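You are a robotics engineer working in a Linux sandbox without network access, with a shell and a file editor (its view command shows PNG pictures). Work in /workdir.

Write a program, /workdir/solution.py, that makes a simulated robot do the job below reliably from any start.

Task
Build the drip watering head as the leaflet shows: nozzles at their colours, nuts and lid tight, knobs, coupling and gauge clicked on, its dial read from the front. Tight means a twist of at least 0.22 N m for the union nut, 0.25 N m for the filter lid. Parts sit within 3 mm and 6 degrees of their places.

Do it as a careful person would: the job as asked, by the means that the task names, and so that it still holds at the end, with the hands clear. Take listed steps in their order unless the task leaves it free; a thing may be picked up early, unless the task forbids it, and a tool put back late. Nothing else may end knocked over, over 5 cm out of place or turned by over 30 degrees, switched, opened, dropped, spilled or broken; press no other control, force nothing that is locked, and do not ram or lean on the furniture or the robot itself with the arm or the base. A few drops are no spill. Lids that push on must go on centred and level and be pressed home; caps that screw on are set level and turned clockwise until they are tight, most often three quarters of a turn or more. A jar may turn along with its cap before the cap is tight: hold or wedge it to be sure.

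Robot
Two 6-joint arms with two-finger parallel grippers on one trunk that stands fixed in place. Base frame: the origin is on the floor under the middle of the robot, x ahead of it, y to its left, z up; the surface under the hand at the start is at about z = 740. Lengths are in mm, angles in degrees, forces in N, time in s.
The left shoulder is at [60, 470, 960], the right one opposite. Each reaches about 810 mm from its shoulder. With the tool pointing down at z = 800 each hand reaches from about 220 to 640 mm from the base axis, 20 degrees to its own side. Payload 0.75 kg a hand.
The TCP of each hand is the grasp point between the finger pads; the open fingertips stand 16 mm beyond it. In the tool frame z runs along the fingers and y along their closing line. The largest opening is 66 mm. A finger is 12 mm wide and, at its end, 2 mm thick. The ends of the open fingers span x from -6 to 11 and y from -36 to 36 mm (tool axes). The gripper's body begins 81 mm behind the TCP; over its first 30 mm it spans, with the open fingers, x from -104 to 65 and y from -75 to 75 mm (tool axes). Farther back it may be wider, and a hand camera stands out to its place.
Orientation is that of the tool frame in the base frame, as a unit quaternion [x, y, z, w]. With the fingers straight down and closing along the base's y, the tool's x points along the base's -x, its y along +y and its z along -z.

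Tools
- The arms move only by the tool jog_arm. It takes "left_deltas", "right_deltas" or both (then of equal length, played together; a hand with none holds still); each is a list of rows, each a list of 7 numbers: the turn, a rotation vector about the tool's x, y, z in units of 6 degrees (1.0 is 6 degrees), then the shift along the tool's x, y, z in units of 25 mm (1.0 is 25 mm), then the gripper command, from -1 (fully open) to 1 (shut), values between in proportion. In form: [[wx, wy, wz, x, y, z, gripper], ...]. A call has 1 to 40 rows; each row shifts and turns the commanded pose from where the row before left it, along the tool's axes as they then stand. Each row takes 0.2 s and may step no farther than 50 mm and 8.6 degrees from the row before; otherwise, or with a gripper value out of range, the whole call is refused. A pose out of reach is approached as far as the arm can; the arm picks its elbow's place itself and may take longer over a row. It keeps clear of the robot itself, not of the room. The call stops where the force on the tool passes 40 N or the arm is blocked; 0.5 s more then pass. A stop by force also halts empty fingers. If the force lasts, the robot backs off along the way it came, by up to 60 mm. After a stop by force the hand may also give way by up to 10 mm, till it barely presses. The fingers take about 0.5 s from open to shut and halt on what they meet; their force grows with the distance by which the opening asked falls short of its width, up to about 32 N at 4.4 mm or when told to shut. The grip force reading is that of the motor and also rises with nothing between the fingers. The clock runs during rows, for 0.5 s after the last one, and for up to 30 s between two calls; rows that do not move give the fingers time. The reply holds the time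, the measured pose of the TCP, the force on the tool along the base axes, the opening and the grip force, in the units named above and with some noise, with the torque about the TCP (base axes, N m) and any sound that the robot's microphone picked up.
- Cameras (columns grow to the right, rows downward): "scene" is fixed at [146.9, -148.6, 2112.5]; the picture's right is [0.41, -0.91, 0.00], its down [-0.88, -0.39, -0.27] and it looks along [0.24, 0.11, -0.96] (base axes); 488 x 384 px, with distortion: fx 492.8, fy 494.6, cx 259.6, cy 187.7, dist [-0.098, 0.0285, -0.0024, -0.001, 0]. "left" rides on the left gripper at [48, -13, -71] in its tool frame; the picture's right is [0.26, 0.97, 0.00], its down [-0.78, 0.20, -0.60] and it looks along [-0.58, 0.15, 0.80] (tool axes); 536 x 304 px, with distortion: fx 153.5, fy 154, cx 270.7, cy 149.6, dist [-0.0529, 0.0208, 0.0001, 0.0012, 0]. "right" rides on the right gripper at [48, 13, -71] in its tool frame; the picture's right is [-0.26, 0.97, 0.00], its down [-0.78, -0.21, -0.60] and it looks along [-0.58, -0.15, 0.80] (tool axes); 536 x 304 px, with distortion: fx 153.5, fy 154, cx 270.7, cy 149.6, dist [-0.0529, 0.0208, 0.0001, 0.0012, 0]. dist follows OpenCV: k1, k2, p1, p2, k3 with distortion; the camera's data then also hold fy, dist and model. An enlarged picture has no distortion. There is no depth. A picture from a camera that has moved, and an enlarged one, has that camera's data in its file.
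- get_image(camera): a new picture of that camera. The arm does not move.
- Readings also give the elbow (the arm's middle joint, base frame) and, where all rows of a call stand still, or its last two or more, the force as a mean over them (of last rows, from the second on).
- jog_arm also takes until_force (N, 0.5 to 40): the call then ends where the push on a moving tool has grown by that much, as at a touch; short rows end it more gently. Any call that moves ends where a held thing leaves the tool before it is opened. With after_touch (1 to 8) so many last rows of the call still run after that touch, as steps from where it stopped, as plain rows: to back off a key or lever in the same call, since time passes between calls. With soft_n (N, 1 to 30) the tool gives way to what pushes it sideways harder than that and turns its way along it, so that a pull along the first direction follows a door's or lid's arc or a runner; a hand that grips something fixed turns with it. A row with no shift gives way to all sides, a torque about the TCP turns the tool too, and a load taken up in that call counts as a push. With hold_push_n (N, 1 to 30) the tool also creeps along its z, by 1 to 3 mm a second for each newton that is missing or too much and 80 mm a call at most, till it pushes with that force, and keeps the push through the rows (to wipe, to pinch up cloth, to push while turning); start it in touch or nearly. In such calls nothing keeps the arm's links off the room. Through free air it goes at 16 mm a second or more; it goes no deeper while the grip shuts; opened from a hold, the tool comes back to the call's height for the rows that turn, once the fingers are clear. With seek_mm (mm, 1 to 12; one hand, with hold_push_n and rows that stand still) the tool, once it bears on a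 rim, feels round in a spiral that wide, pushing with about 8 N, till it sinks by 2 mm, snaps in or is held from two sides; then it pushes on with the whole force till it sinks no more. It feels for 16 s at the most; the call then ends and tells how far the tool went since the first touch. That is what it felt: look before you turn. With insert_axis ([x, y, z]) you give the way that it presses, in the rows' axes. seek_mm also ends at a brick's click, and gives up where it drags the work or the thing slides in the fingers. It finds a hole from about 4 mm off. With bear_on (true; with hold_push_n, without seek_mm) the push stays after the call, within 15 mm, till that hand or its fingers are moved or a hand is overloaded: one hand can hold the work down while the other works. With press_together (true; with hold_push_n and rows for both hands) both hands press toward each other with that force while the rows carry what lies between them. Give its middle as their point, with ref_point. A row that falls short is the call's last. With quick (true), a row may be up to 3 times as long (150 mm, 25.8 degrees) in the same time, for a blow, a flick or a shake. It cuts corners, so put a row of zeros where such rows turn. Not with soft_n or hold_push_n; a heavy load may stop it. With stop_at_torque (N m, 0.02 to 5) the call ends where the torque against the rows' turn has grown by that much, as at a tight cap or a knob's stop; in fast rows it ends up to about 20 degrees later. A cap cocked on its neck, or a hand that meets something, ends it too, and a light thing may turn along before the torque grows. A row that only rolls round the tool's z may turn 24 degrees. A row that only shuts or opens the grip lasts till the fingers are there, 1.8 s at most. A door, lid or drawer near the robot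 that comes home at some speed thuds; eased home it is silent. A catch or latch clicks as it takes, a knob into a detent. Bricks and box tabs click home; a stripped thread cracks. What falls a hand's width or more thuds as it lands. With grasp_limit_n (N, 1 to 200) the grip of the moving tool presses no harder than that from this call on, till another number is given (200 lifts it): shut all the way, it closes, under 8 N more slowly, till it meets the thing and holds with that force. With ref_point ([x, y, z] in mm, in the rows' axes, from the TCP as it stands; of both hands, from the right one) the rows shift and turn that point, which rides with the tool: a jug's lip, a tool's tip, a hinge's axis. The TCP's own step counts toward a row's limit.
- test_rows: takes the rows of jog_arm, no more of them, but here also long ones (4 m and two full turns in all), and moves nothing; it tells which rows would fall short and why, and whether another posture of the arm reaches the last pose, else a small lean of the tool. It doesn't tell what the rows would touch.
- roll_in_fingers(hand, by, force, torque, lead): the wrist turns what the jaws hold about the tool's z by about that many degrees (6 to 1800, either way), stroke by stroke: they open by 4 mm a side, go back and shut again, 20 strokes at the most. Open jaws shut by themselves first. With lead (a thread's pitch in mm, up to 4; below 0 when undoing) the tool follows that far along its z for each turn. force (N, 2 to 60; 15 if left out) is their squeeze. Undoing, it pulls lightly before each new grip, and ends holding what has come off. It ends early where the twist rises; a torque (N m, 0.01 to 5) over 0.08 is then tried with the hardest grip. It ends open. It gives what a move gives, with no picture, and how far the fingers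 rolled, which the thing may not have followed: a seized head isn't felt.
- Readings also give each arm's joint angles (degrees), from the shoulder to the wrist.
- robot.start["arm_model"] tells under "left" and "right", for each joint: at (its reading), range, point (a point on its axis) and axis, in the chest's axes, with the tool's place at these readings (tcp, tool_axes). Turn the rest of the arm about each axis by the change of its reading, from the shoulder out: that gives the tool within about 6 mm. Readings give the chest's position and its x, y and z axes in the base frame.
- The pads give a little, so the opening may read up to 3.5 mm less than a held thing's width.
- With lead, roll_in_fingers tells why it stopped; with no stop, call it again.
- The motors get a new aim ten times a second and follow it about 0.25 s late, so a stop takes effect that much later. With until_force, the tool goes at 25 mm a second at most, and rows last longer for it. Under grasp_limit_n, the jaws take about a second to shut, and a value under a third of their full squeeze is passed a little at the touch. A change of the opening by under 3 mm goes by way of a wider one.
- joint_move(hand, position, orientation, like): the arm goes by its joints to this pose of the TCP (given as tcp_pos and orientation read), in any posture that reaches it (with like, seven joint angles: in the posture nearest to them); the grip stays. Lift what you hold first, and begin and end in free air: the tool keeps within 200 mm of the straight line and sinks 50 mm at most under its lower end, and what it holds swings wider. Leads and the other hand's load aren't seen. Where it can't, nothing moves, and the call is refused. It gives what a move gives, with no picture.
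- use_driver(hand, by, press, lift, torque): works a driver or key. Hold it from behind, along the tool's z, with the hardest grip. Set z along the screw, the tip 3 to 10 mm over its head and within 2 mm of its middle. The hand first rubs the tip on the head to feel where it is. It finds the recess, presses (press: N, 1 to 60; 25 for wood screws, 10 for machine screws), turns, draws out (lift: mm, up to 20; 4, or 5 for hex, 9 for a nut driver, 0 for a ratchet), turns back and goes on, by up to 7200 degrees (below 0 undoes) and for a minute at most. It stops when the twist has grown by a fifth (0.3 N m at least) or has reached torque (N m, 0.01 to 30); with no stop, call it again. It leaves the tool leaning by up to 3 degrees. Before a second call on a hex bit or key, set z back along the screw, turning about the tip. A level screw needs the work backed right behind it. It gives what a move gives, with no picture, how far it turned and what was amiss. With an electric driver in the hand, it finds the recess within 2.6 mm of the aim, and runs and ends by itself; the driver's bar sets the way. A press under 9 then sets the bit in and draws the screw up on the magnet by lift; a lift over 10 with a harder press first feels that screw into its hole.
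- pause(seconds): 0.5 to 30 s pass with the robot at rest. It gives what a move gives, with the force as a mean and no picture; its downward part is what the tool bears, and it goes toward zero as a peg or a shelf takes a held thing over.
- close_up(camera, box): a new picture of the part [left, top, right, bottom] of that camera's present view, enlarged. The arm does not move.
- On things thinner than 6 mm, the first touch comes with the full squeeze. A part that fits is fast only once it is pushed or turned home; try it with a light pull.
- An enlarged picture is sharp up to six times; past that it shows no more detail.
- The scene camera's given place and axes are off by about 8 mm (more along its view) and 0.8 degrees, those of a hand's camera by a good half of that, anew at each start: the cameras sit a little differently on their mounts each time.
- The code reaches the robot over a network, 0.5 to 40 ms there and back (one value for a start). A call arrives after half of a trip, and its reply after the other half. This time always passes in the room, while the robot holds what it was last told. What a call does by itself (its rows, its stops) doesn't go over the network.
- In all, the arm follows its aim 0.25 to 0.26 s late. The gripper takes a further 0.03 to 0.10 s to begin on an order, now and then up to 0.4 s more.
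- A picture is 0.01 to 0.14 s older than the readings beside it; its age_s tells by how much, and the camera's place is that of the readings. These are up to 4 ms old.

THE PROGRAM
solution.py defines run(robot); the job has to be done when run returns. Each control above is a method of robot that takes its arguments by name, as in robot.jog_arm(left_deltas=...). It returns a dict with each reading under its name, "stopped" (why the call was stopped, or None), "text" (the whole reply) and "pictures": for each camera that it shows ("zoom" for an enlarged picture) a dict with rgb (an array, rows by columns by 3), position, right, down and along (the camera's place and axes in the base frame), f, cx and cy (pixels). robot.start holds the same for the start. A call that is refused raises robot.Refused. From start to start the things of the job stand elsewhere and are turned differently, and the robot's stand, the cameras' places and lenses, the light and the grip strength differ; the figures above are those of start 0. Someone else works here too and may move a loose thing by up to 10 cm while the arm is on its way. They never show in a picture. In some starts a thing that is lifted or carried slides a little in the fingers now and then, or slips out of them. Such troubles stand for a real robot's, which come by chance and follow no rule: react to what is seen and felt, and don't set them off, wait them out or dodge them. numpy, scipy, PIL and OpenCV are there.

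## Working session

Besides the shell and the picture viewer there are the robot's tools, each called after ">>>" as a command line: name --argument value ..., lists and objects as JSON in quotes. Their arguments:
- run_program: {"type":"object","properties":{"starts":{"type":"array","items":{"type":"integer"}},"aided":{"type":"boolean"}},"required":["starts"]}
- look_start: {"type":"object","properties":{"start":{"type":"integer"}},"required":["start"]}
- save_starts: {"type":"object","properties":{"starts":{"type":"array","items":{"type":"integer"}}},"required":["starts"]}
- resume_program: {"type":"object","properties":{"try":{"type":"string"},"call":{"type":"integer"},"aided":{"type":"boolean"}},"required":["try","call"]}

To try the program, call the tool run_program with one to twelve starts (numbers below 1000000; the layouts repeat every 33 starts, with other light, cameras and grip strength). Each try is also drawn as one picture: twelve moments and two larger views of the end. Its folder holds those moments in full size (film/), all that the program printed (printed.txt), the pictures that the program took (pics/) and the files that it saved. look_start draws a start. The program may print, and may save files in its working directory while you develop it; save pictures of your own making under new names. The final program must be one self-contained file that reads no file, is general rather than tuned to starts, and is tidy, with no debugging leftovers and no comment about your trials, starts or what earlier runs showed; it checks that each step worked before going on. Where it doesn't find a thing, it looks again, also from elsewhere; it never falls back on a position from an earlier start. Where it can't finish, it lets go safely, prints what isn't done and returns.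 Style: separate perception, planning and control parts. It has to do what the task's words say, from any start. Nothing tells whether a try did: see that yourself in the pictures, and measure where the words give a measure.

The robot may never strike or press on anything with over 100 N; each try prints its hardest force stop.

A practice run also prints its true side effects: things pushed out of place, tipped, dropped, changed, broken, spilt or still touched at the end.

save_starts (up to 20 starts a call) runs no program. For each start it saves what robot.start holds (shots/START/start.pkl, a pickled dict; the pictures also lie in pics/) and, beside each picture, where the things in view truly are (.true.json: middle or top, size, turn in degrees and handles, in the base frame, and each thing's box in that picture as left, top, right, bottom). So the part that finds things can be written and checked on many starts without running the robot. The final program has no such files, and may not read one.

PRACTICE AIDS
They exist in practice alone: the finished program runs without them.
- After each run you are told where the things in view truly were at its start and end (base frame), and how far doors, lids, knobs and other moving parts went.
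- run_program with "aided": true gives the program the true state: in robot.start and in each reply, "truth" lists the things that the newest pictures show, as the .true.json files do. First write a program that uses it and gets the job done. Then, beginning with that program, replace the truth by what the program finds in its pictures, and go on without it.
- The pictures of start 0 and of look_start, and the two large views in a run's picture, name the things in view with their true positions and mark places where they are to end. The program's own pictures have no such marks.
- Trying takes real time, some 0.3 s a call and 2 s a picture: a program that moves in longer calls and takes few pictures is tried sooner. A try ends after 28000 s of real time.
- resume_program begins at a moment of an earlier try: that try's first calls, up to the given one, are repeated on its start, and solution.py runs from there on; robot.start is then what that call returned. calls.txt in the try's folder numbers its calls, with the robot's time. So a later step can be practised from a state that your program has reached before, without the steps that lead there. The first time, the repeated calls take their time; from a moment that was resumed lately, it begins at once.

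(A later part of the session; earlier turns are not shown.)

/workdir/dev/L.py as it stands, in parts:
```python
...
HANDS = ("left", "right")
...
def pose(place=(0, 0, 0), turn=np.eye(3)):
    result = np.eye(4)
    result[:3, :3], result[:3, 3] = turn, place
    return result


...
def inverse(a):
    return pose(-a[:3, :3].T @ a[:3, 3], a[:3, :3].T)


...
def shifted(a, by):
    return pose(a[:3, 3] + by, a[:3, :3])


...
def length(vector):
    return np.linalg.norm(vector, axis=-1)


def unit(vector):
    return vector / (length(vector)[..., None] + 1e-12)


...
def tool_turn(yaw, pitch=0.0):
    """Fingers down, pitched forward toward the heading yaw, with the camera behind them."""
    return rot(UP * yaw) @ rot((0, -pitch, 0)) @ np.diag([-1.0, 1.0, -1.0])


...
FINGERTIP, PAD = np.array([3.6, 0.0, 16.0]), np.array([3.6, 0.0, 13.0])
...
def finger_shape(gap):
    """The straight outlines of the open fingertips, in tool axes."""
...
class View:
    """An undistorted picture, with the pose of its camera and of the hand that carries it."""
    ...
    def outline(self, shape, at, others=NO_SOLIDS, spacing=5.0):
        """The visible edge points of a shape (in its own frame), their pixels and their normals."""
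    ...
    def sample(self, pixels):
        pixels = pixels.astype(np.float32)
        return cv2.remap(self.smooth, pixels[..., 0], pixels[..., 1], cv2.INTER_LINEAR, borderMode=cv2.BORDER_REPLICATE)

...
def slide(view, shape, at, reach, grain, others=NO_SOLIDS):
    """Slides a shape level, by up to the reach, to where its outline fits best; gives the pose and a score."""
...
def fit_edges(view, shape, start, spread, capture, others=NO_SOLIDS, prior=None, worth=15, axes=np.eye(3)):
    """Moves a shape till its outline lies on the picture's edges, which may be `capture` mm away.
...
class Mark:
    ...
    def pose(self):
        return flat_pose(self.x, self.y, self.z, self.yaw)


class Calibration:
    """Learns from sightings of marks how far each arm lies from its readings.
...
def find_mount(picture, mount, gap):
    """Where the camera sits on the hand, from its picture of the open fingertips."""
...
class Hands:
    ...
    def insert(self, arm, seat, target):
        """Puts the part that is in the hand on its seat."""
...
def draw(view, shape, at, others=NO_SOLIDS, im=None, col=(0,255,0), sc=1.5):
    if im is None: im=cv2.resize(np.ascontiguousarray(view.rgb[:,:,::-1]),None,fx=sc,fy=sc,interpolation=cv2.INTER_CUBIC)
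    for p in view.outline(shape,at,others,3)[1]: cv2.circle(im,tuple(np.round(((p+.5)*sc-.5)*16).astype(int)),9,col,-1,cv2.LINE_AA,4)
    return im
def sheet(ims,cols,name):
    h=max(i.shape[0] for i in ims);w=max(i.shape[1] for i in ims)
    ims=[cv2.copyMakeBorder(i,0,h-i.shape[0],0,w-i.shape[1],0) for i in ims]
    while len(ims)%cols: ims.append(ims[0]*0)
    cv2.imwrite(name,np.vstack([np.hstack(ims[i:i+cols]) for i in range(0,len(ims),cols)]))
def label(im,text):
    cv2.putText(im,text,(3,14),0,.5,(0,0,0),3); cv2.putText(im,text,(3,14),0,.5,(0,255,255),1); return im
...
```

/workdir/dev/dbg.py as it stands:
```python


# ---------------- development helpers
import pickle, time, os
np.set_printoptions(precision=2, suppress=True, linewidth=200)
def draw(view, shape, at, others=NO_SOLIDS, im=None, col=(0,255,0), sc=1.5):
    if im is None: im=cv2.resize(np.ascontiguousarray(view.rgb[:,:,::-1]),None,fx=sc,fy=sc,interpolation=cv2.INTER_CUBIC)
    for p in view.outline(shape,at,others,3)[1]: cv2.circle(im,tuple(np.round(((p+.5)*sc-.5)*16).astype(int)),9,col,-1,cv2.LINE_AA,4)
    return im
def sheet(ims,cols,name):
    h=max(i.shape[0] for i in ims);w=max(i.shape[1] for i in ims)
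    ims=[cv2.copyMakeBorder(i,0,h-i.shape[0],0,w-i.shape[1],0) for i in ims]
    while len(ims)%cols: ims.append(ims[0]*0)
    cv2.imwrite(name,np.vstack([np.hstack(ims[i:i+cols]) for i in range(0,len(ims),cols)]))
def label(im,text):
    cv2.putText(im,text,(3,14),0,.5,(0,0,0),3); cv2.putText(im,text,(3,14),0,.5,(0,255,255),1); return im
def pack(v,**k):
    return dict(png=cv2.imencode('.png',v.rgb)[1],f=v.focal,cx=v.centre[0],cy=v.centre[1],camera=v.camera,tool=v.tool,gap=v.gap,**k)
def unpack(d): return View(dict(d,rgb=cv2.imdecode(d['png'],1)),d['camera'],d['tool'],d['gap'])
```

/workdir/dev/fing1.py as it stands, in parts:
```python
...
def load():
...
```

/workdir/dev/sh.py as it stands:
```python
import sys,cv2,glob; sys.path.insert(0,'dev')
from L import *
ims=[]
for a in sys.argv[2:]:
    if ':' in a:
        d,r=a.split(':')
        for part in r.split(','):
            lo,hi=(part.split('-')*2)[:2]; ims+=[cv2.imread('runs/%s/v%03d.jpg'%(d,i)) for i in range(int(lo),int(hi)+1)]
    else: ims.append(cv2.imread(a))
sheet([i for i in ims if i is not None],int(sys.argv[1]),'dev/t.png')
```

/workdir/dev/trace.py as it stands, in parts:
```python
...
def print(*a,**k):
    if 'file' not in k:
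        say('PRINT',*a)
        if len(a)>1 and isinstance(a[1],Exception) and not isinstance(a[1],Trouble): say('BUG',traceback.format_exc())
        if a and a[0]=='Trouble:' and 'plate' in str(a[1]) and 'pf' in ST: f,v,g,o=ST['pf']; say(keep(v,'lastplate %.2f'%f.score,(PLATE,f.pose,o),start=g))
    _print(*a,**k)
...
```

```bash
cd /workdir && grep -h "END" runs/034*/log.txt | tr '\n' ' '; echo; for d in runs/03[0-4]_start*; do echo $(basename $d) $(grep mount $d/log.txt | sed 's/.*mount//'); done | awk '{print $1,$2,$3,$4,$5,$6,$7,$8,$9,$10,$11,$12,$13}' | tr -d '[]' | awk '{printf "%s L%s %.0f %.0f %.0f R%s %.0f %.0f %.0f\n",$1,$2,$3,$4,$5,$6,$7,$8,$9}' | paste - - ; head -14 runs/034_start227/log.txt | cut -c1-150
```

```text
1643.1 END calls 1068 real 2114 1812.4 END calls 1233 real 2468 1675.2 END calls 1133 real 2201 1490.6 END calls 1011 real 1911 1853.0 END calls 1222 real 2428 4118.1 END calls 1950 real 4678 1687.9 END calls 1047 real 2241 6963.3 END calls 3739 real 8243 1675.2 END calls 1138 real 2167 2278.0 END calls 1313 real 2827 
030_start11 L 0 0 0 R 0 0 0	031_start101 L0.98 54 -16 -80 R0.94 46 12 -67
031_start107 L0.96 56 -13 -77 R1.00 51 18 -75	031_start111 L0.97 46 -13 -71 R0.99 53 11 -70
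031_start115 L0.99 49 -14 -70 R0.96 43 13 -67	031_start122 L0.99 42 -11 -62 R0.96 50 11 -74
031_start133 L0.98 50 -15 -74 R0.96 49 12 -72	032_start101 L0.98 54 -16 -80 R0.94 46 12 -67
032_start107 L0.99 56 -13 -77 R1.00 51 18 -75	032_start122 L0.99 42 -11 -62 R0.98 50 11 -74
032_start135 L0.99 48 -13 -74 R0.94 54 13 -78	032_start139 L1.00 44 -6 -64 R0.97 46 11 -66
032_start146 L0.98 47 -11 -75 R0.95 47 8 -70	032_start151 L0.98 46 -11 -67 R0.94 38 15 -67
032_start157 L0.99 48 -11 -70 R0.99 42 7 -70	032_start162 L1.00 47 -6 -68 R0.97 50 16 -65
032_start166 L0.98 52 -13 -77 R0.96 44 14 -61	033_start200 L0.99 53 -17 -75 R0.93 49 15 -63
033_start201 L0.99 45 -12 -66 R0.98 47 10 -69	033_start202 L1.00 47 -10 -74 R1.00 56 12 -77
033_start203 L1.00 50 -15 -70 R0.97 50 15 -72	033_start205 L0.99 49 -7 -72 R0.98 48 15 -65
033_start207 L0.99 46 -13 -68 R0.99 44 11 -68	033_start208 L0.99 49 -11 -74 R1.00 49 14 -71
033_start209 L0.98 47 -7 -68 R0.94 46 18 -70	033_start211 L1.00 42 -7 -64 R0.96 53 17 -71
033_start212 L0.97 46 -16 -68 R0.98 51 13 -71	034_start220 L0.93 45 -17 -68 R0.98 51 11 -73
034_start221 L0.98 55 -15 -75 R0.95 46 15 -70	034_start222 L0.99 52 -12 -72 R0.99 43 16 -67
034_start223 L0.97 46 -11 -66 R0.97 50 10 -73	034_start224 L0.98 45 -15 -61 R0.95 56 14 -75
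034_start225 L1.00 50 -12 -70 R0.95 50 15 -76	034_start226 L0.99 49 -11 -75 R0.97 48 9 -66
034_start227 L0.94 47 -19 -66 R0.98 51 10 -71	034_start228 L0.99 49 -17 -73 R0.95 43 10 -67
034_start229 L0.98 48 -15 -69 R0.96 50 12 -72	
   3.4 mount 0.94 [ 47.27 -19.49 -66.35]
   3.4 mount 0.98 [ 51.1   10.22 -71.03]
   7.0 find_plate 0.84 642 [381. -35. 737.] v1
   9.8   plate 0.84 780 d [ -2.5  16.3 -13.1  -4.5   6.7   1.6]  v2
  12.6   plate 0.87 742 d [-9.6 -3.6 -2.6  0.7  0.5 -0.7]  v3
  17.0   plate 0.87 800 d [ 4.4 -0.1  0.3 -0.3  0.7  0.2]  v4
  20.2   plate 0.86 728 d [-1.9  1.2  0.1 -0.3 -0.6 -0.3]  v5
  27.7   plate 0.84 785 d [-11.  -25.8  -8.5  -2.3   0.2  -4.4]  v6
  30.6   plate 0.88 808 d [ 0.5 -0.7 -0.1 -0.   0.1  0.2]  v7
  35.0   plate 0.82 741 d [ 0.7 -0.5  1.2 -0.1  0.1 -0.1]  v8
  38.2   plate 0.83 747 d [ 0.6  0.9  1.   0.  -0.1  0. ]  v9
  41.2 find_parts ['gasket 0.86 [ 509 -310  757]'] v10
  43.3 find_parts [] v11
  46.7 find_parts ['screen 0.91 [588  36 771]', 'gasket 0.79 [ 508 -306  760]', 'coupling 0.81 [ 585 -298  776]'] v12
```

```bash
cd /workdir && awk '$1>=152 && $1<=262' runs/034_start227/log.txt | cut -c1-230 | head -40
```

```text
 152.7  dragged Mark(x=np.float64(333.5685284739011), y=np.float64(23.58900961340836), z=740.0, yaw=np.float64(-83.5963229265629))
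 160.2 find_plate 0.87 679 [332.  28. 739.] v31
 163.1   plate 0.85 718 d [ 0.6 -4.  -0.7 -0.  -0.  -0.1]  v32
 170.6   plate 0.82 734 d [ 1.  -0.7 -1.2 -0.1 -0.   0.1]  v33
 170.6  approach filter screen [583.  41. 768.] left pitch 30 cost 5.3 to [398.  29. 786.]
 179.5   part filter screen 0.91 at [590.9  34.2 743.1] tilt 0 d [ 8.1 -6.9 -1.4] v34
 179.5  approach filter screen [591.  34. 767.] left pitch 35 cost 6.9 to [398.  29. 786.]
 181.3   part filter screen 0.90 at [591.8  33.  744.1] tilt 0 d [ 0.9 -1.2  1. ] v35
 183.2   part filter screen 0.93 at [592.2  32.4 744.2] tilt 0 d [ 0.4 -0.6  0.2] v36
 187.2   sunk [ 0.1  1.6 -3.   0.2 -0.  -0. ]
 188.7   closed 25.3 18.9
 191.9   held 0.90 361 change [ 1.6 -2.9 -0.2  0.5  0.3 -0.3] gap 25.3 v37
 191.9  insert 0
 196.0   held 0.88 356 change [ 0.1 -0.  -0.   0.   0.1 -0. ] gap 25.3 v38
 196.0   plate 0.79 842 d [ 9.  -1.4  4.3 -0.3  0.2  0.7] fresh v39
 198.4   held 0.88 356 change [ 0. -0.  0.  0. -0. -0.] gap 25.3 v40
 198.4   plate 0.80 914 d [-0.2 -0.5  4.1 -0.1  0.2 -0. ]  v41
 210.8   lower False 72.1(-0.2,2.0) 63.1(0.3,1.1) 51.9(-0.1,0.7) 51.0(0.7,-0.9) 51.0(1.0,-0.9) 49.4(-2.8,-1.3)F3/1 49.2(-2.6,-1.5)F3/10
 213.9   held 0.88 356 change [-0.1 -0.   0.1  0.  -0.3 -0. ] gap 25.3 v42
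 213.9   plate 0.81 916 d [-0.1 -0.1  2.8 -0.   0.2 -0. ]  v43
 220.5   settle [ 0.2 -1.1 -1.8 -0.3 -0.1  0.1]
 228.8   lower False 72.3(-1.4,0.6) 61.8(0.2,-1.3) 52.2(-0.0,-1.4) 50.9(0.2,-1.3) 50.9(0.4,-1.4) 51.0(-0.3,-1.5)F3/5
 231.8   held 0.90 356 change [-0.1 -0.   0.1  0.  -0.2 -0. ] gap 25.3 v44
 231.8   plate 0.79 894 d [-0.2 -0.2  1.2  0.1  0.1  0. ]  v45
 246.2   lower False 75.3(1.9,-1.1) 66.4(0.7,-1.0) 57.8(0.4,-0.9) 51.9(0.1,-1.2) 51.8(0.2,-1.1) 50.3(-2.4,0.7)F3/3 49.2(-3.2,-0.1)F3/14 49.1(-3.0,0.0)F3/14
 249.2   held 0.89 356 change [-0.  -0.   0.   0.1 -0.1 -0. ] gap 25.3 v46
 249.2   plate 0.82 896 d [-0.2  0.1  0.5  0.1  0.1  0. ]  v47
 256.0   settle [-2.4  0.1 -3.7  0.1  0.6 -0.3]
```

```bash
cd /workdir && python3 dev/sh.py 3 034_start227:37,41,42,43 runs/034_start227/pics/$(ls runs/034_start227/pics | grep png | head -1); ls runs/034_start227/pics | head -5; grep "held" runs/034_start227/log.txt | awk '{print $1,$3,$6,$7,$8,$9,$10}' | awk 'NR%12==1' | tr '\n' ';' | cut -c1-900
```

```text
000_left.json
000_left.png
000_right.json
000_right.png
000_scene.json
191.9 0.90 [ 1.6 -2.9 -0.2 0.5;383.0 0.84 [-0.2 -2.3 0.8 2.9 -6.;558.2 0.92 [ 0. -0. 0. 0.;759.6 0.93 [ 0. 0. 0. -0.;946.9 0.94 [ 0. 0. -0. -0.;1437.0 0.79 [ 0. -0. -0. 0.;5491.4 0.95 [-0.4 -2.1 0.3 -0.9 0.3;5860.3 0.98 [ 0.5 -0.1 0.1 -0.;6039.1 0.96 [ 0. -0. -0.1 -0.1;
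```

View /workdir/dev/t.png

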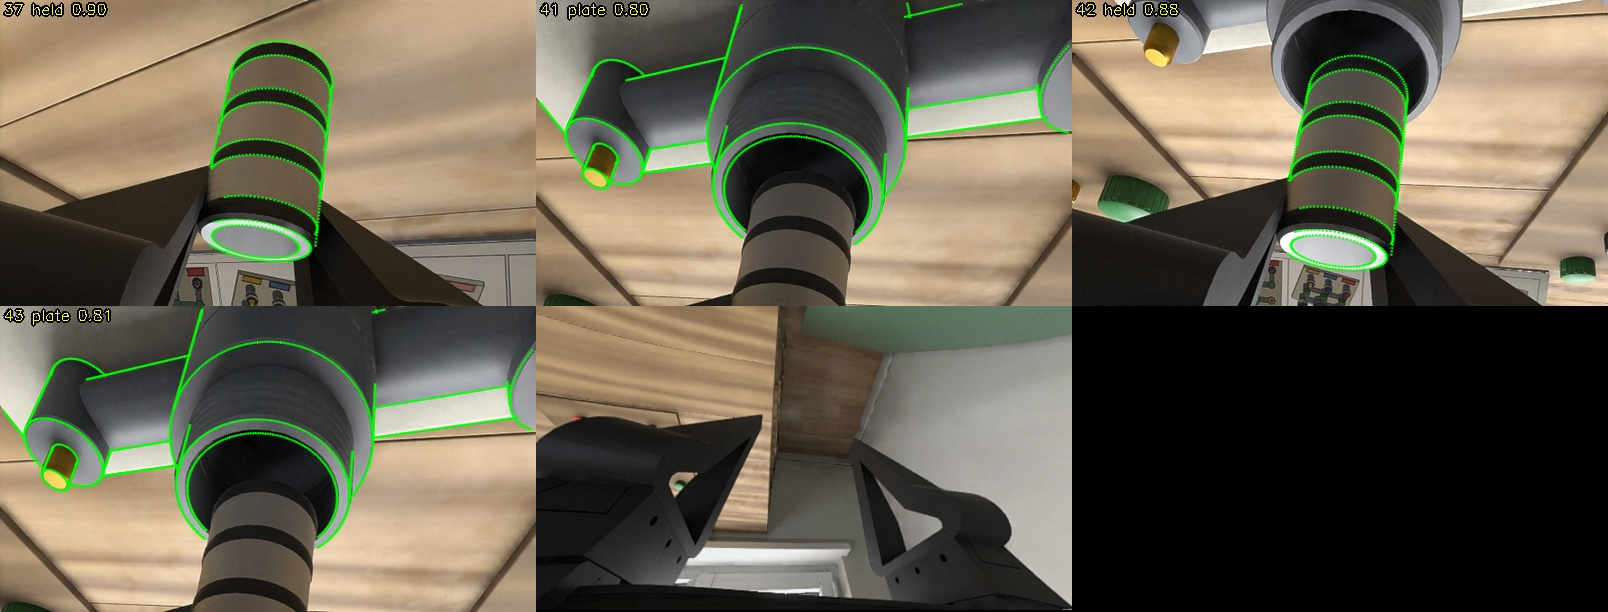

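```bash
cd /workdir && ls runs/034_start227/pics | sed -n 6,14p; cat > dev/m1.py <<'EOF'
import sys,json,glob; sys.path.insert(0,'dev')
from L import *
def pic(f):
    d=json.load(open(f[:-4]+'.json')); d['rgb']=cv2.imread(f)[:,:,::-1].copy(); return d
def zooms(run): return sorted(glob.glob('runs/%s/pics/*zoom*.png'%run))
def nominal(hand):
    st=pickle.load(open('shots/0/start.pkl','rb')); return Calibration(st).mounts[hand]
if __name__=='__main__':
    ims=[]
    for run in sys.argv[1:]:
        for f,hand in zip(zooms(run)[:2],HANDS):
            p=pic(f); m,s=find_mount(p,nominal(hand),65.9); print(run,hand,s,m[:3,3])
            T=pose(turn=tool_turn(0)); v=View(p,T@m); ims.append(label(draw(v,finger_shape(65.9),T),run+hand))
    sheet(ims,2,'dev/t.png')
EOF
python3 dev/m1.py 034_start227 034_start220; cat runs/034_start227/pics/000_left.json
```

```text
000_scene.png
002_zoom.json
002_zoom.png
003_zoom.json
003_zoom.png
006_zoom.json
006_zoom.png
008_zoom.json
008_zoom.png
034_start227 left 0.9787234042553191 [ 53.14 -15.   -80.59]
034_start227 right 0.98 [ 51.11  10.21 -71.03]
034_start220 left 0.9333333333333333 [ 45.26 -16.6  -68.16]
034_start220 right 0.98 [ 50.83  10.87 -73.1 ]
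{"position": [291.5, 694.8, 1133.3], "right": [-0.2594, 0.9657, -0.0116], "down": [0.7879, 0.2185, 0.5756], "along": [0.5585, 0.1402, -0.8176], "f": 153.5, "cx": 270.7, "cy": 149.6, "fy": 154.0, "dist": [-0.0529, 0.0208, 0.0001, 0.0012, 0], "model": "radial", "age_s": 0.035}
```

View /workdir/dev/t.png

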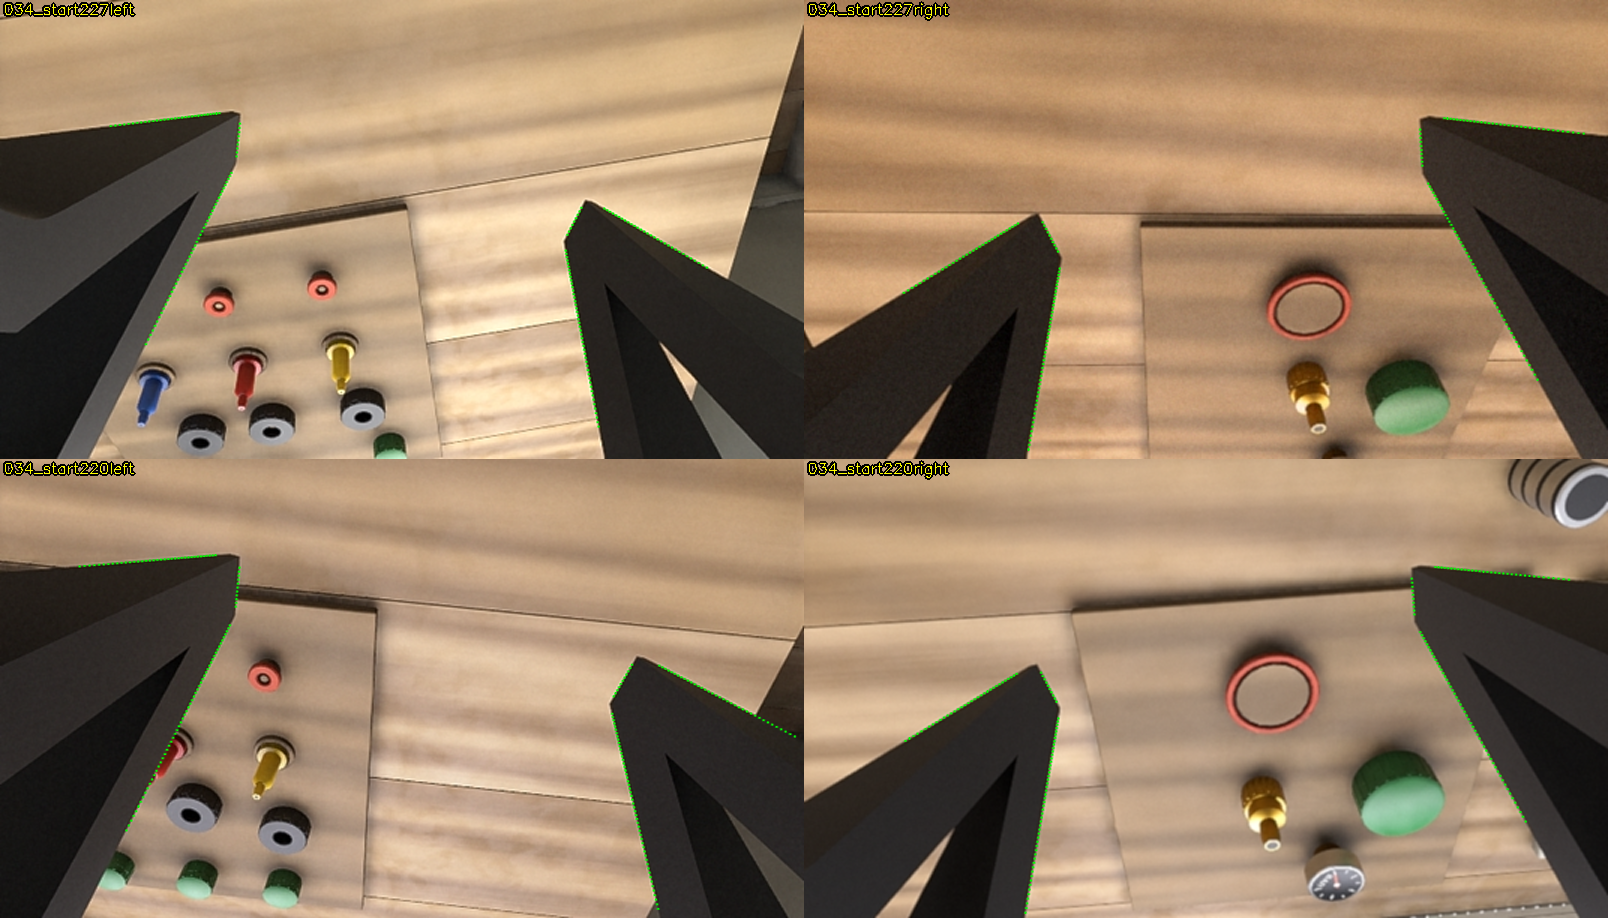

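```bash
cd /workdir && cat > dev/m2.py <<'EOF'
from m1 import *
def trials(picture, mount, gap, depths):
    shape, tips = finger_shape(gap), pose(turn=tool_turn(0))
    shape.lines = [(a - FINGERTIP, b - FINGERTIP) for a, b in shape.lines]
    view, out = View(picture, tips @ pose(-FINGERTIP) @ mount), []
    for depth in depths:
        start, _ = slide(view, shape, shifted(tips, depth * unit(view.eye)), 16, 0.8)
        f=fit_edges(view, shape, start, [8, 8, 8, 0.4, 0.4, 0.4], 1.5, prior=tips, worth=40)
        _,px,n=view.outline(shape,f.pose); c=length(view.sample((px+2*n)[None])-view.sample((px-2*n)[None]))[0]
        out.append((f.score,float(np.percentile(c,25)),float(c.mean()),(pose(FINGERTIP)@inverse(f.pose)@view.camera)[:3,3]))
    return out
N={h:nominal(h) for h in HANDS}; rng=np.random.default_rng(0); depthsum=[]
for d in sorted(glob.glob('runs/03[1-4]_start*'))+sorted(glob.glob('runs/028_start*')):
    run=d[5:]
    for f,hand in zip(zooms(run)[:2],HANDS):
        p=pic(f); T=trials(p,N[hand],65.9,(-18,-12,-6,0,6,12,18)); best=max(T,key=lambda t:t[0]*t[2])
        wrong=[t for t in T if length(t[3]-best[3])>1.5]; w=max(wrong,key=lambda t:t[0]*t[2],default=None)
        depthsum.append((best[3]-N[hand][:3,3])@unit(N[hand][:3,3]-FINGERTIP))
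        if w and (w[0]>.85 or w[0]*w[2]>.75*best[0]*best[2]) or best[0]<.94 or len(wrong)>4: print(run,hand,'best %.2f %.0f %.0f'%best[:3],best[3].round(),7-len(wrong),'wrong %.2f %.0f %.0f'%w[:3] if w else '',w[3].round() if w else '')
print(np.std(depthsum),np.sort(depthsum)[[0,1,2,-3,-2,-1]],len(depthsum))
EOF
OMP_NUM_THREADS=1 python3 dev/m2.py
```

```text
031_start101 left best 0.98 137 194 [ 54. -16. -80.] 3 wrong 0.92 82 174 [ 52. -12. -73.]
031_start101 right best 0.95 183 218 [ 46.  12. -67.] 1 wrong 0.86 69 171 [ 43.   7. -59.]
031_start107 left best 0.96 170 218 [ 56. -13. -77.] 2 wrong 0.85 74 167 [ 53. -10. -71.]
031_start107 right best 1.00 187 222 [ 51.  18. -75.] 3 wrong 0.93 69 155 [ 45.  22. -60.]
031_start111 left best 0.97 157 202 [ 46. -13. -71.] 3 wrong 0.87 63 161 [ 44.  -8. -63.]
031_start115 left best 0.99 175 225 [ 49. -14. -70.] 2 wrong 0.89 86 186 [ 47.  -8. -63.]
031_start115 right best 0.96 143 164 [ 43.  13. -67.] 2 wrong 0.86 41 117 [ 41.   8. -59.]
031_start122 right best 0.96 184 199 [ 50.  11. -74.] 2 wrong 0.91 60 164 [ 47.   6. -66.]
031_start133 left best 0.98 154 177 [ 50. -15. -74.] 3 wrong 0.88 61 142 [ 48. -10. -67.]
031_start133 right best 0.96 119 167 [ 49.  12. -72.] 5 wrong 0.89 46 112 [ 44.  17. -59.]
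032_start101 left best 0.98 137 194 [ 54. -16. -80.] 3 wrong 0.92 82 174 [ 52. -12. -73.]
032_start101 right best 0.95 182 218 [ 46.  12. -67.] 1 wrong 0.86 69 171 [ 43.   7. -59.]
032_start107 left best 0.97 165 217 [ 56. -13. -77.] 2 wrong 0.86 74 166 [ 53. -10. -71.]
032_start107 right best 1.00 187 223 [ 51.  18. -75.] 2 wrong 0.93 69 156 [ 45.  22. -60.]
032_start122 right best 0.98 184 200 [ 50.  11. -74.] 3 wrong 0.91 60 164 [ 47.   6. -66.]
032_start135 left best 0.99 175 246 [ 48. -13. -74.] 2 wrong 0.93 109 220 [ 45.  -9. -67.]
032_start135 right best 0.95 170 187 [ 54.  13. -78.] 2 wrong 0.88 65 125 [ 48.  18. -64.]
032_start139 left best 0.99 193 211 [ 44.  -6. -64.] 2 wrong 0.82 74 169 [ 41.  -0. -55.]
032_start139 right best 0.97 146 178 [ 46.  11. -66.] 2 wrong 0.76 20 138 [ 48.  14. -73.]
032_start146 left best 0.98 159 214 [ 47. -10. -74.] 2 wrong 0.87 72 176 [ 44.  -6. -66.]
032_start146 right best 0.95 143 195 [ 47.   8. -70.] 2 wrong 0.80 64 153 [ 44.   4. -62.]
032_start151 left best 0.97 155 201 [ 46. -11. -66.] 4 wrong 0.85 73 155 [ 44.  -6. -59.]
032_start151 right best 0.94 180 197 [ 38.  15. -67.] 2 wrong 0.88 65 160 [ 36.  11. -60.]
032_start157 left best 0.99 131 162 [ 48. -11. -69.] 3 wrong 0.87 62 133 [ 46.  -6. -61.]
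032_start157 right best 0.98 195 209 [ 42.   7. -70.] 2 wrong 0.86 47 155 [ 40.   2. -60.]
032_start166 left best 0.99 188 204 [ 52. -13. -77.] 3 wrong 0.89 77 166 [ 50.  -7. -69.]
032_start166 right best 0.97 66 149 [ 44.  14. -61.] 2 wrong 0.85 41 93 [ 42.   9. -54.]
033_start200 left best 0.99 137 195 [ 53. -17. -75.] 1 wrong 0.92 85 175 [ 52. -12. -69.]
033_start200 right best 0.93 126 150 [ 49.  15. -63.] 4 wrong 0.58 13 104 [ 57.  24. -79.]
033_start201 left best 0.99 156 199 [ 45. -12. -66.] 2 wrong 0.87 76 159 [ 43.  -6. -58.]
033_start201 right best 0.98 157 175 [ 47.  10. -69.] 2 wrong 0.86 39 128 [ 45.   4. -61.]
033_start202 left best 1.00 195 240 [ 47. -10. -74.] 2 wrong 0.91 70 193 [ 45.  -5. -66.]
033_start203 left best 1.00 147 208 [ 50. -15. -70.] 2 wrong 0.91 92 180 [ 48. -10. -63.]
033_start203 right best 0.97 125 176 [ 50.  15. -72.] 2 wrong 0.90 69 152 [ 48.  10. -65.]
033_start205 left best 0.99 188 214 [ 49.  -7. -72.] 3 wrong 0.86 83 168 [ 46.  -2. -63.]
033_start205 right best 0.98 136 168 [ 48.  15. -65.] 4 wrong 0.88 53 103 [ 42.  20. -51.]
033_start207 right best 0.99 165 185 [ 44.  11. -68.] 3 wrong 0.87 54 139 [ 41.   6. -59.]
033_start208 left best 0.99 189 227 [ 49. -11. -74.] 2 wrong 0.87 75 183 [ 46.  -6. -66.]
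033_start208 right best 1.00 94 110 [ 49.  14. -71.] 3 wrong 0.91 23 78 [ 43.  19. -57.]
033_start209 left best 0.98 179 208 [ 47.  -7. -68.] 3 wrong 0.86 43 141 [ 43. -13. -55.]
033_start209 right best 0.93 91 146 [ 46.  17. -70.] 2 wrong 0.81 48 95 [ 43.  15. -65.]
033_start211 right best 0.95 109 170 [ 53.  17. -70.] 3 wrong 0.89 54 111 [ 47.  22. -56.]
033_start212 left best 0.96 190 231 [ 46. -16. -68.] 2 wrong 0.86 86 189 [ 44. -11. -61.]
033_start212 right best 0.97 151 186 [ 51.  13. -71.] 2 wrong 0.88 68 157 [ 49.   7. -64.]
034_start220 left best 0.93 147 166 [ 45. -17. -68.] 3 wrong 0.88 54 129 [ 43. -12. -62.]
034_start220 right best 0.98 159 187 [ 51.  11. -73.] 2 wrong 0.87 56 139 [ 48.   6. -65.]
034_start221 right best 0.95 158 183 [ 46.  15. -70.] 4 wrong 0.87 58 149 [ 44.  10. -63.]
034_start222 left best 0.99 139 181 [ 52. -12. -72.] 2 wrong 0.86 63 149 [ 49.  -6. -64.]
034_start222 right best 0.99 155 205 [ 43.  16. -67.] 3 wrong 0.85 63 156 [ 41.  11. -60.]
034_start223 left best 0.98 158 192 [ 46. -10. -66.] 3 wrong 0.85 71 155 [ 43.  -5. -58.]
034_start223 right best 0.97 167 195 [ 49.  10. -72.] 2 wrong 0.87 50 149 [ 47.   4. -64.]
034_start224 left best 0.98 162 215 [ 45. -15. -61.] 1 wrong 0.86 93 174 [ 43. -10. -54.]
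034_start224 right best 0.95 132 164 [ 56.  14. -75.] 3 wrong 0.87 49 109 [ 50.  19. -61.]
034_start225 left best 0.99 148 215 [ 50. -12. -69.] 3 wrong 0.90 80 182 [ 47.  -6. -62.]
034_start225 right best 0.95 148 169 [ 50.  15. -76.] 2 wrong 0.91 50 136 [ 48.  10. -69.]
034_start226 left best 0.99 142 168 [ 49. -11. -75.] 3 wrong 0.87 55 132 [ 46.  -6. -67.]
034_start226 right best 0.97 159 182 [ 48.   9. -66.] 3 wrong 0.87 52 118 [ 43.  14. -53.]
034_start227 left best 0.98 178 221 [ 53. -15. -81.] 3 wrong 0.93 96 195 [ 51. -10. -74.]
034_start227 right best 0.98 167 188 [ 51.  10. -71.] 3 wrong 0.86 54 139 [ 49.   4. -63.]
034_start228 left best 0.99 133 179 [ 49. -17. -73.] 2 wrong 0.93 77 157 [ 47. -12. -66.]
034_start228 right best 0.95 149 174 [ 43.  10. -67.] 4 wrong 0.85 44 130 [ 41.   5. -58.]
034_start229 left best 0.98 139 192 [ 47. -15. -69.] 2 wrong 0.87 73 158 [ 46. -10. -62.]
034_start229 right best 0.96 156 179 [ 50.  12. -71.] 2 wrong 0.88 47 146 [ 48.   7. -64.]
028_start0 right best 0.49 5 47 [ 37.  26. -77.] 3 wrong 0.48 4 47 [ 37.  26. -74.]
028_start1 left best 0.91 102 161 [ 48. -10. -72.] 7  
028_start1 right best 0.36 5 48 [ 58.  31. -55.] 1 wrong 0.44 4 31 [ 56.  28. -48.]
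028_start16 right best 0.44 6 44 [ 42.  25. -67.] 3 wrong 0.36 3 39 [ 34.  13. -51.]
028_start17 left best 0.94 74 150 [ 38. -13. -66.] 4 wrong 0.77 43 120 [ 42. -11. -78.]
028_start17 right best 0.34 5 49 [ 35.  21. -62.] 1 wrong 0.34 7 39 [ 38.  24. -68.]
028_start19 right best 0.47 9 42 [ 48.  30. -57.] 1 wrong 0.37 6 35 [ 48.  30. -68.]
028_start23 right best 0.41 4 50 [ 36.  24. -59.] 1 wrong 0.39 4 39 [ 35.  21. -55.]
028_start28 right best 0.31 6 56 [ 46.  27. -71.] 1 wrong 0.31 6 45 [ 49.  29. -76.]
028_start36 left best 0.91 62 98 [ 50. -15. -72.] 7  
028_start36 right best 0.43 5 66 [ 47.  28. -81.] 1 wrong 0.34 5 58 [ 45.  24. -77.]
028_start6 right best 0.35 4 49 [ 44.  29. -74.] 5 wrong 0.36 3 38 [ 44.  28. -63.]
028_start8 left best 1.00 130 151 [ 44. -12. -68.] 3 wrong 1.00 97 144 [ 46. -11. -73.]
028_start8 right best 0.35 9 48 [ 44.  30. -67.] 2 wrong 0.34 13 48 [ 45.  29. -65.]
5.702569067962707 [-15.03 -12.91 -12.9    9.47   9.75   9.79] 92
```

```bash
cd /workdir && awk '$1>=1586 && $1<=1700' runs/034_start227/log.txt | cut -c1-170 | head -24; echo; grep 'PRINT\|DROPP\|TRUTH\|FALLEN 0.[5-9]\|=====' runs/034_start225/log.txt | sed 's/(the readings are.*//' | cut -c1-150 | awk '!/=====/{print} /=====/{printf "%s %s|",$1,$4}'; echo; grep -c "fallen?" runs/034*/log.txt | tr '\n' ' '
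```

```text
1586.5   part pressure gauge 0.96 at [ 694.8 -253.1  753.3] tilt 0 d [-0.7  1.5  2.5] v225
1586.5   dial -131 q 0.71
1586.5  approach pressure gauge [ 695. -253.  769.] right pitch 30 cost 4.7 to [417. -44. 790.]
1588.1   part pressure gauge 0.99 at [ 694.6 -252.8  753.4] tilt 0 d [-0.2  0.3  0.1] v226
1588.1   dial -131 q 0.74
1589.9   part pressure gauge 0.94 at [ 694.4 -253.1  753.2] tilt 0 d [-0.2 -0.3 -0.2] v227
1589.9   dial -146 q 0.66
1594.8   sunk [-0.3  0.3  0.3 -0.1  0.2 -0. ]
1596.2   closed 42.2 33.1
1599.3   held 0.84 274 change [ 0.1 -0.1  0.1  0.2 -0.2 -0.1] gap 42.2 v228
1599.3   dial -146 q 0.56
1599.3  insert 78
1601.6    ! jog_arm stopped in row 9 (right hand): the held thing left the tool; the commanded pose is now the measured one []
1601.6 PRINT Trouble: stopped in row 9 (right hand): the held thing left the tool; the commanded pose is now the measured one
1601.6 RECOVER call 1258 
1601.6    right [ 641. -186.  865.] 0.0 v229
1615.6 find_plate 0.83 636 [344.  29. 739.] v230
1615.6 ===== pressure gauge 78 call 1267 real 1948
1623.7   fallen? pressure gauge [] v231
1627.9   fallen? pressure gauge [[679, -107, 775]] v232
1632.5   fallen? pressure gauge [] v233
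1636.2   fallen? pressure gauge [] v234
1640.6   fallen? pressure gauge [[678, -128, 772], [675, -109, 774], [708, -84, 741], [716, -156, 746]] v235
1645.5   fallen? pressure gauge [[789, -175, 752]] v236

254.0 screen| 399.0   FALLEN 0.51 378 [335.   8. 777.] tilt 28 v77
1851.9   FALLEN 0.81 526 [ 557. -330.  775.] tilt 0 v284
1875.9 DROPPING filter screen [488. -84. 875.]
1882.7 TRUTH [('filter screen', [437.0, -81.0, 754.0], 161.0, 90)]
1882.7 PRINT Trouble: dropped
1894.0 screen|1962.2   FALLEN 0.87 463 [433. -80. 753.] tilt 89 v298
1980.0 PRINT Trouble: the filter screen is not seen between the fingers
2011.5 screen|2052.6 gasket|2080.7 PRINT Trouble: stopped in row 3 (right hand): the held thing left the tool; the commanded pose is now the measured one
2097.7 gasket|2118.6   FALLEN 0.73 299 [ 429. -271.  761.] tilt 14 v324
2161.0 lid|2295.4 coupling|2356.2 PRINT Trouble: the right hand cannot reach [383. 119. 842.]
2391.4 coupling|2473.7 gauge|2531.9   FALLEN 0.51 311 [346.  87. 754.] tilt 61 v384
2903.0   FALLEN 0.55 519 [373. -22. 816.] tilt 62 v432
2939.3   FALLEN 0.63 408 [486. -92. 766.] tilt 69 v437
2997.5   FALLEN 0.66 438 [333. -75. 790.] tilt 105 v445
3045.8   FALLEN 0.66 353 [246. 145. 751.] tilt 106 v451
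3116.8   FALLEN 0.65 367 [252. -65. 753.] tilt 106 v460
3224.7 knob|3271.2 knob|3312.9 knob|3363.6 seal|3388.2 DROPPING rubber seal [415. 230. 814.]
3395.4 TRUTH [('rubber seal', [440.0, 400.0, 757.0], -90.0, 0), ('rubber seal', [440.0, 330.0, 757.0], -90.0, 0), ('rubber seal', [420.0, 230.0, 750.0
3395.4 PRINT Trouble: dropped
3405.6 seal|3413.3   FALLEN 0.82 110 [415. 229. 753.] tilt 1 v518
3451.5 seal|3490.4 seal|3530.7 nozzle|3570.2 nozzle|3615.5 nozzle|3665.4 nut|3686.0 DROPPING union nut [530. 211. 874.]
3691.8 TRUTH [('union nut', [575.0, 405.0, 756.0], -90.0, 0), ('union nut', [575.0, 330.0, 756.0], -90.0, 0), ('union nut', [537.0, 208.0, 756.0], -95
3691.8 PRINT Trouble: dropped
3702.7 nut|3711.1   FALLEN 0.98 162 [531. 210. 757.] tilt 1 v588
3828.8 nut|3970.1 nut|
runs/034_start220/log.txt:23 runs/034_start221/log.txt:3 runs/034_start222/log.txt:3 runs/034_start223/log.txt:3 runs/034_start224/log.txt:3 runs/034_start225/log.txt:103 runs/034_start226/log.txt:4 runs/034_start227/log.txt:277 runs/034_start228/log.txt:3 runs/034_start229/log.txt:42 
```

```bash
cd /workdir; wc -l src/*; cat build.sh; ls dev | head -100; ls runs | tail -15
```

```text
   178 src/10_geometry.py
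   273 src/20_models.py
   182 src/30_vision.py
   261 src/35_finding.py
    85 src/37_fallen.py
   106 src/40_calibration.py
   408 src/50_planning.py
   289 src/60_control.py
   224 src/70_lookout.py
   295 src/80_skills.py
   155 src/90_job.py
  2456 total
#!/bin/bash
# ./build.sh -> clean solution; ./build.sh dev [files] -> traced one
cd /workdir; cat src/*.py dev/dbg.py > dev/L.py
if [ "$1" = dev ]; then shift; cat src/*.py dev/dbg.py dev/trace.py "$@" > solution.py; else cat src/*.py > solution.py; fi
python3 -m py_compile solution.py && wc -l solution.py; python3 -m pyflakes solution.py 2>/dev/null | head
L.py
ba0.py
ba1.py
ba2.py
cal.pkl
cal1.py
cal2.py
d1.py
d2.py
d3.py
d4.py
d5.py
dbg.py
edge0.py
ex1.py
ex10r.py
ex11r.py
ex12r.py
ex13r.py
ex14r.py
ex15r.py
ex2.py
ex20.py
ex21.py
ex22.py
ex3.py
ex4.py
ex5.py
ex6.py
ex7.py
ex7r.py
ex8.py
ex9.py
ex9r.py
exlib.py
f0.py
f1.py
f2.py
f3.py
f3a.pkl
f3b.pkl
f4.py
f5.py
f6.py
f7.py
f8.py
fing1.py
fing2.py
fing3.py
fing4.py
fr1.py
fr2.py
fr3.py
fr4.py
fr5.py
fr6.py
fr7.py
g1.py
kin0.py
lib.py
m1.png
m1.py
m2.png
m2.py
m3.png
m4.png
mont.py
mounts.pkl
n1.py
p1.py
par.pkl
par2.pkl
poses0.pkl
prof.py
rect.py
sh.py
st1.py
st2.py
st3.py
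sub.py
t.png
t1.py
t2.png
ta.png
tile.py
tmp.py
trace.py
v1.py
vv.py
033_start207
033_start208
033_start209
033_start211
033_start212
034_start220
034_start221
034_start222
034_start223
034_start224
034_start225
034_start226
034_start227
034_start228
034_start229
```

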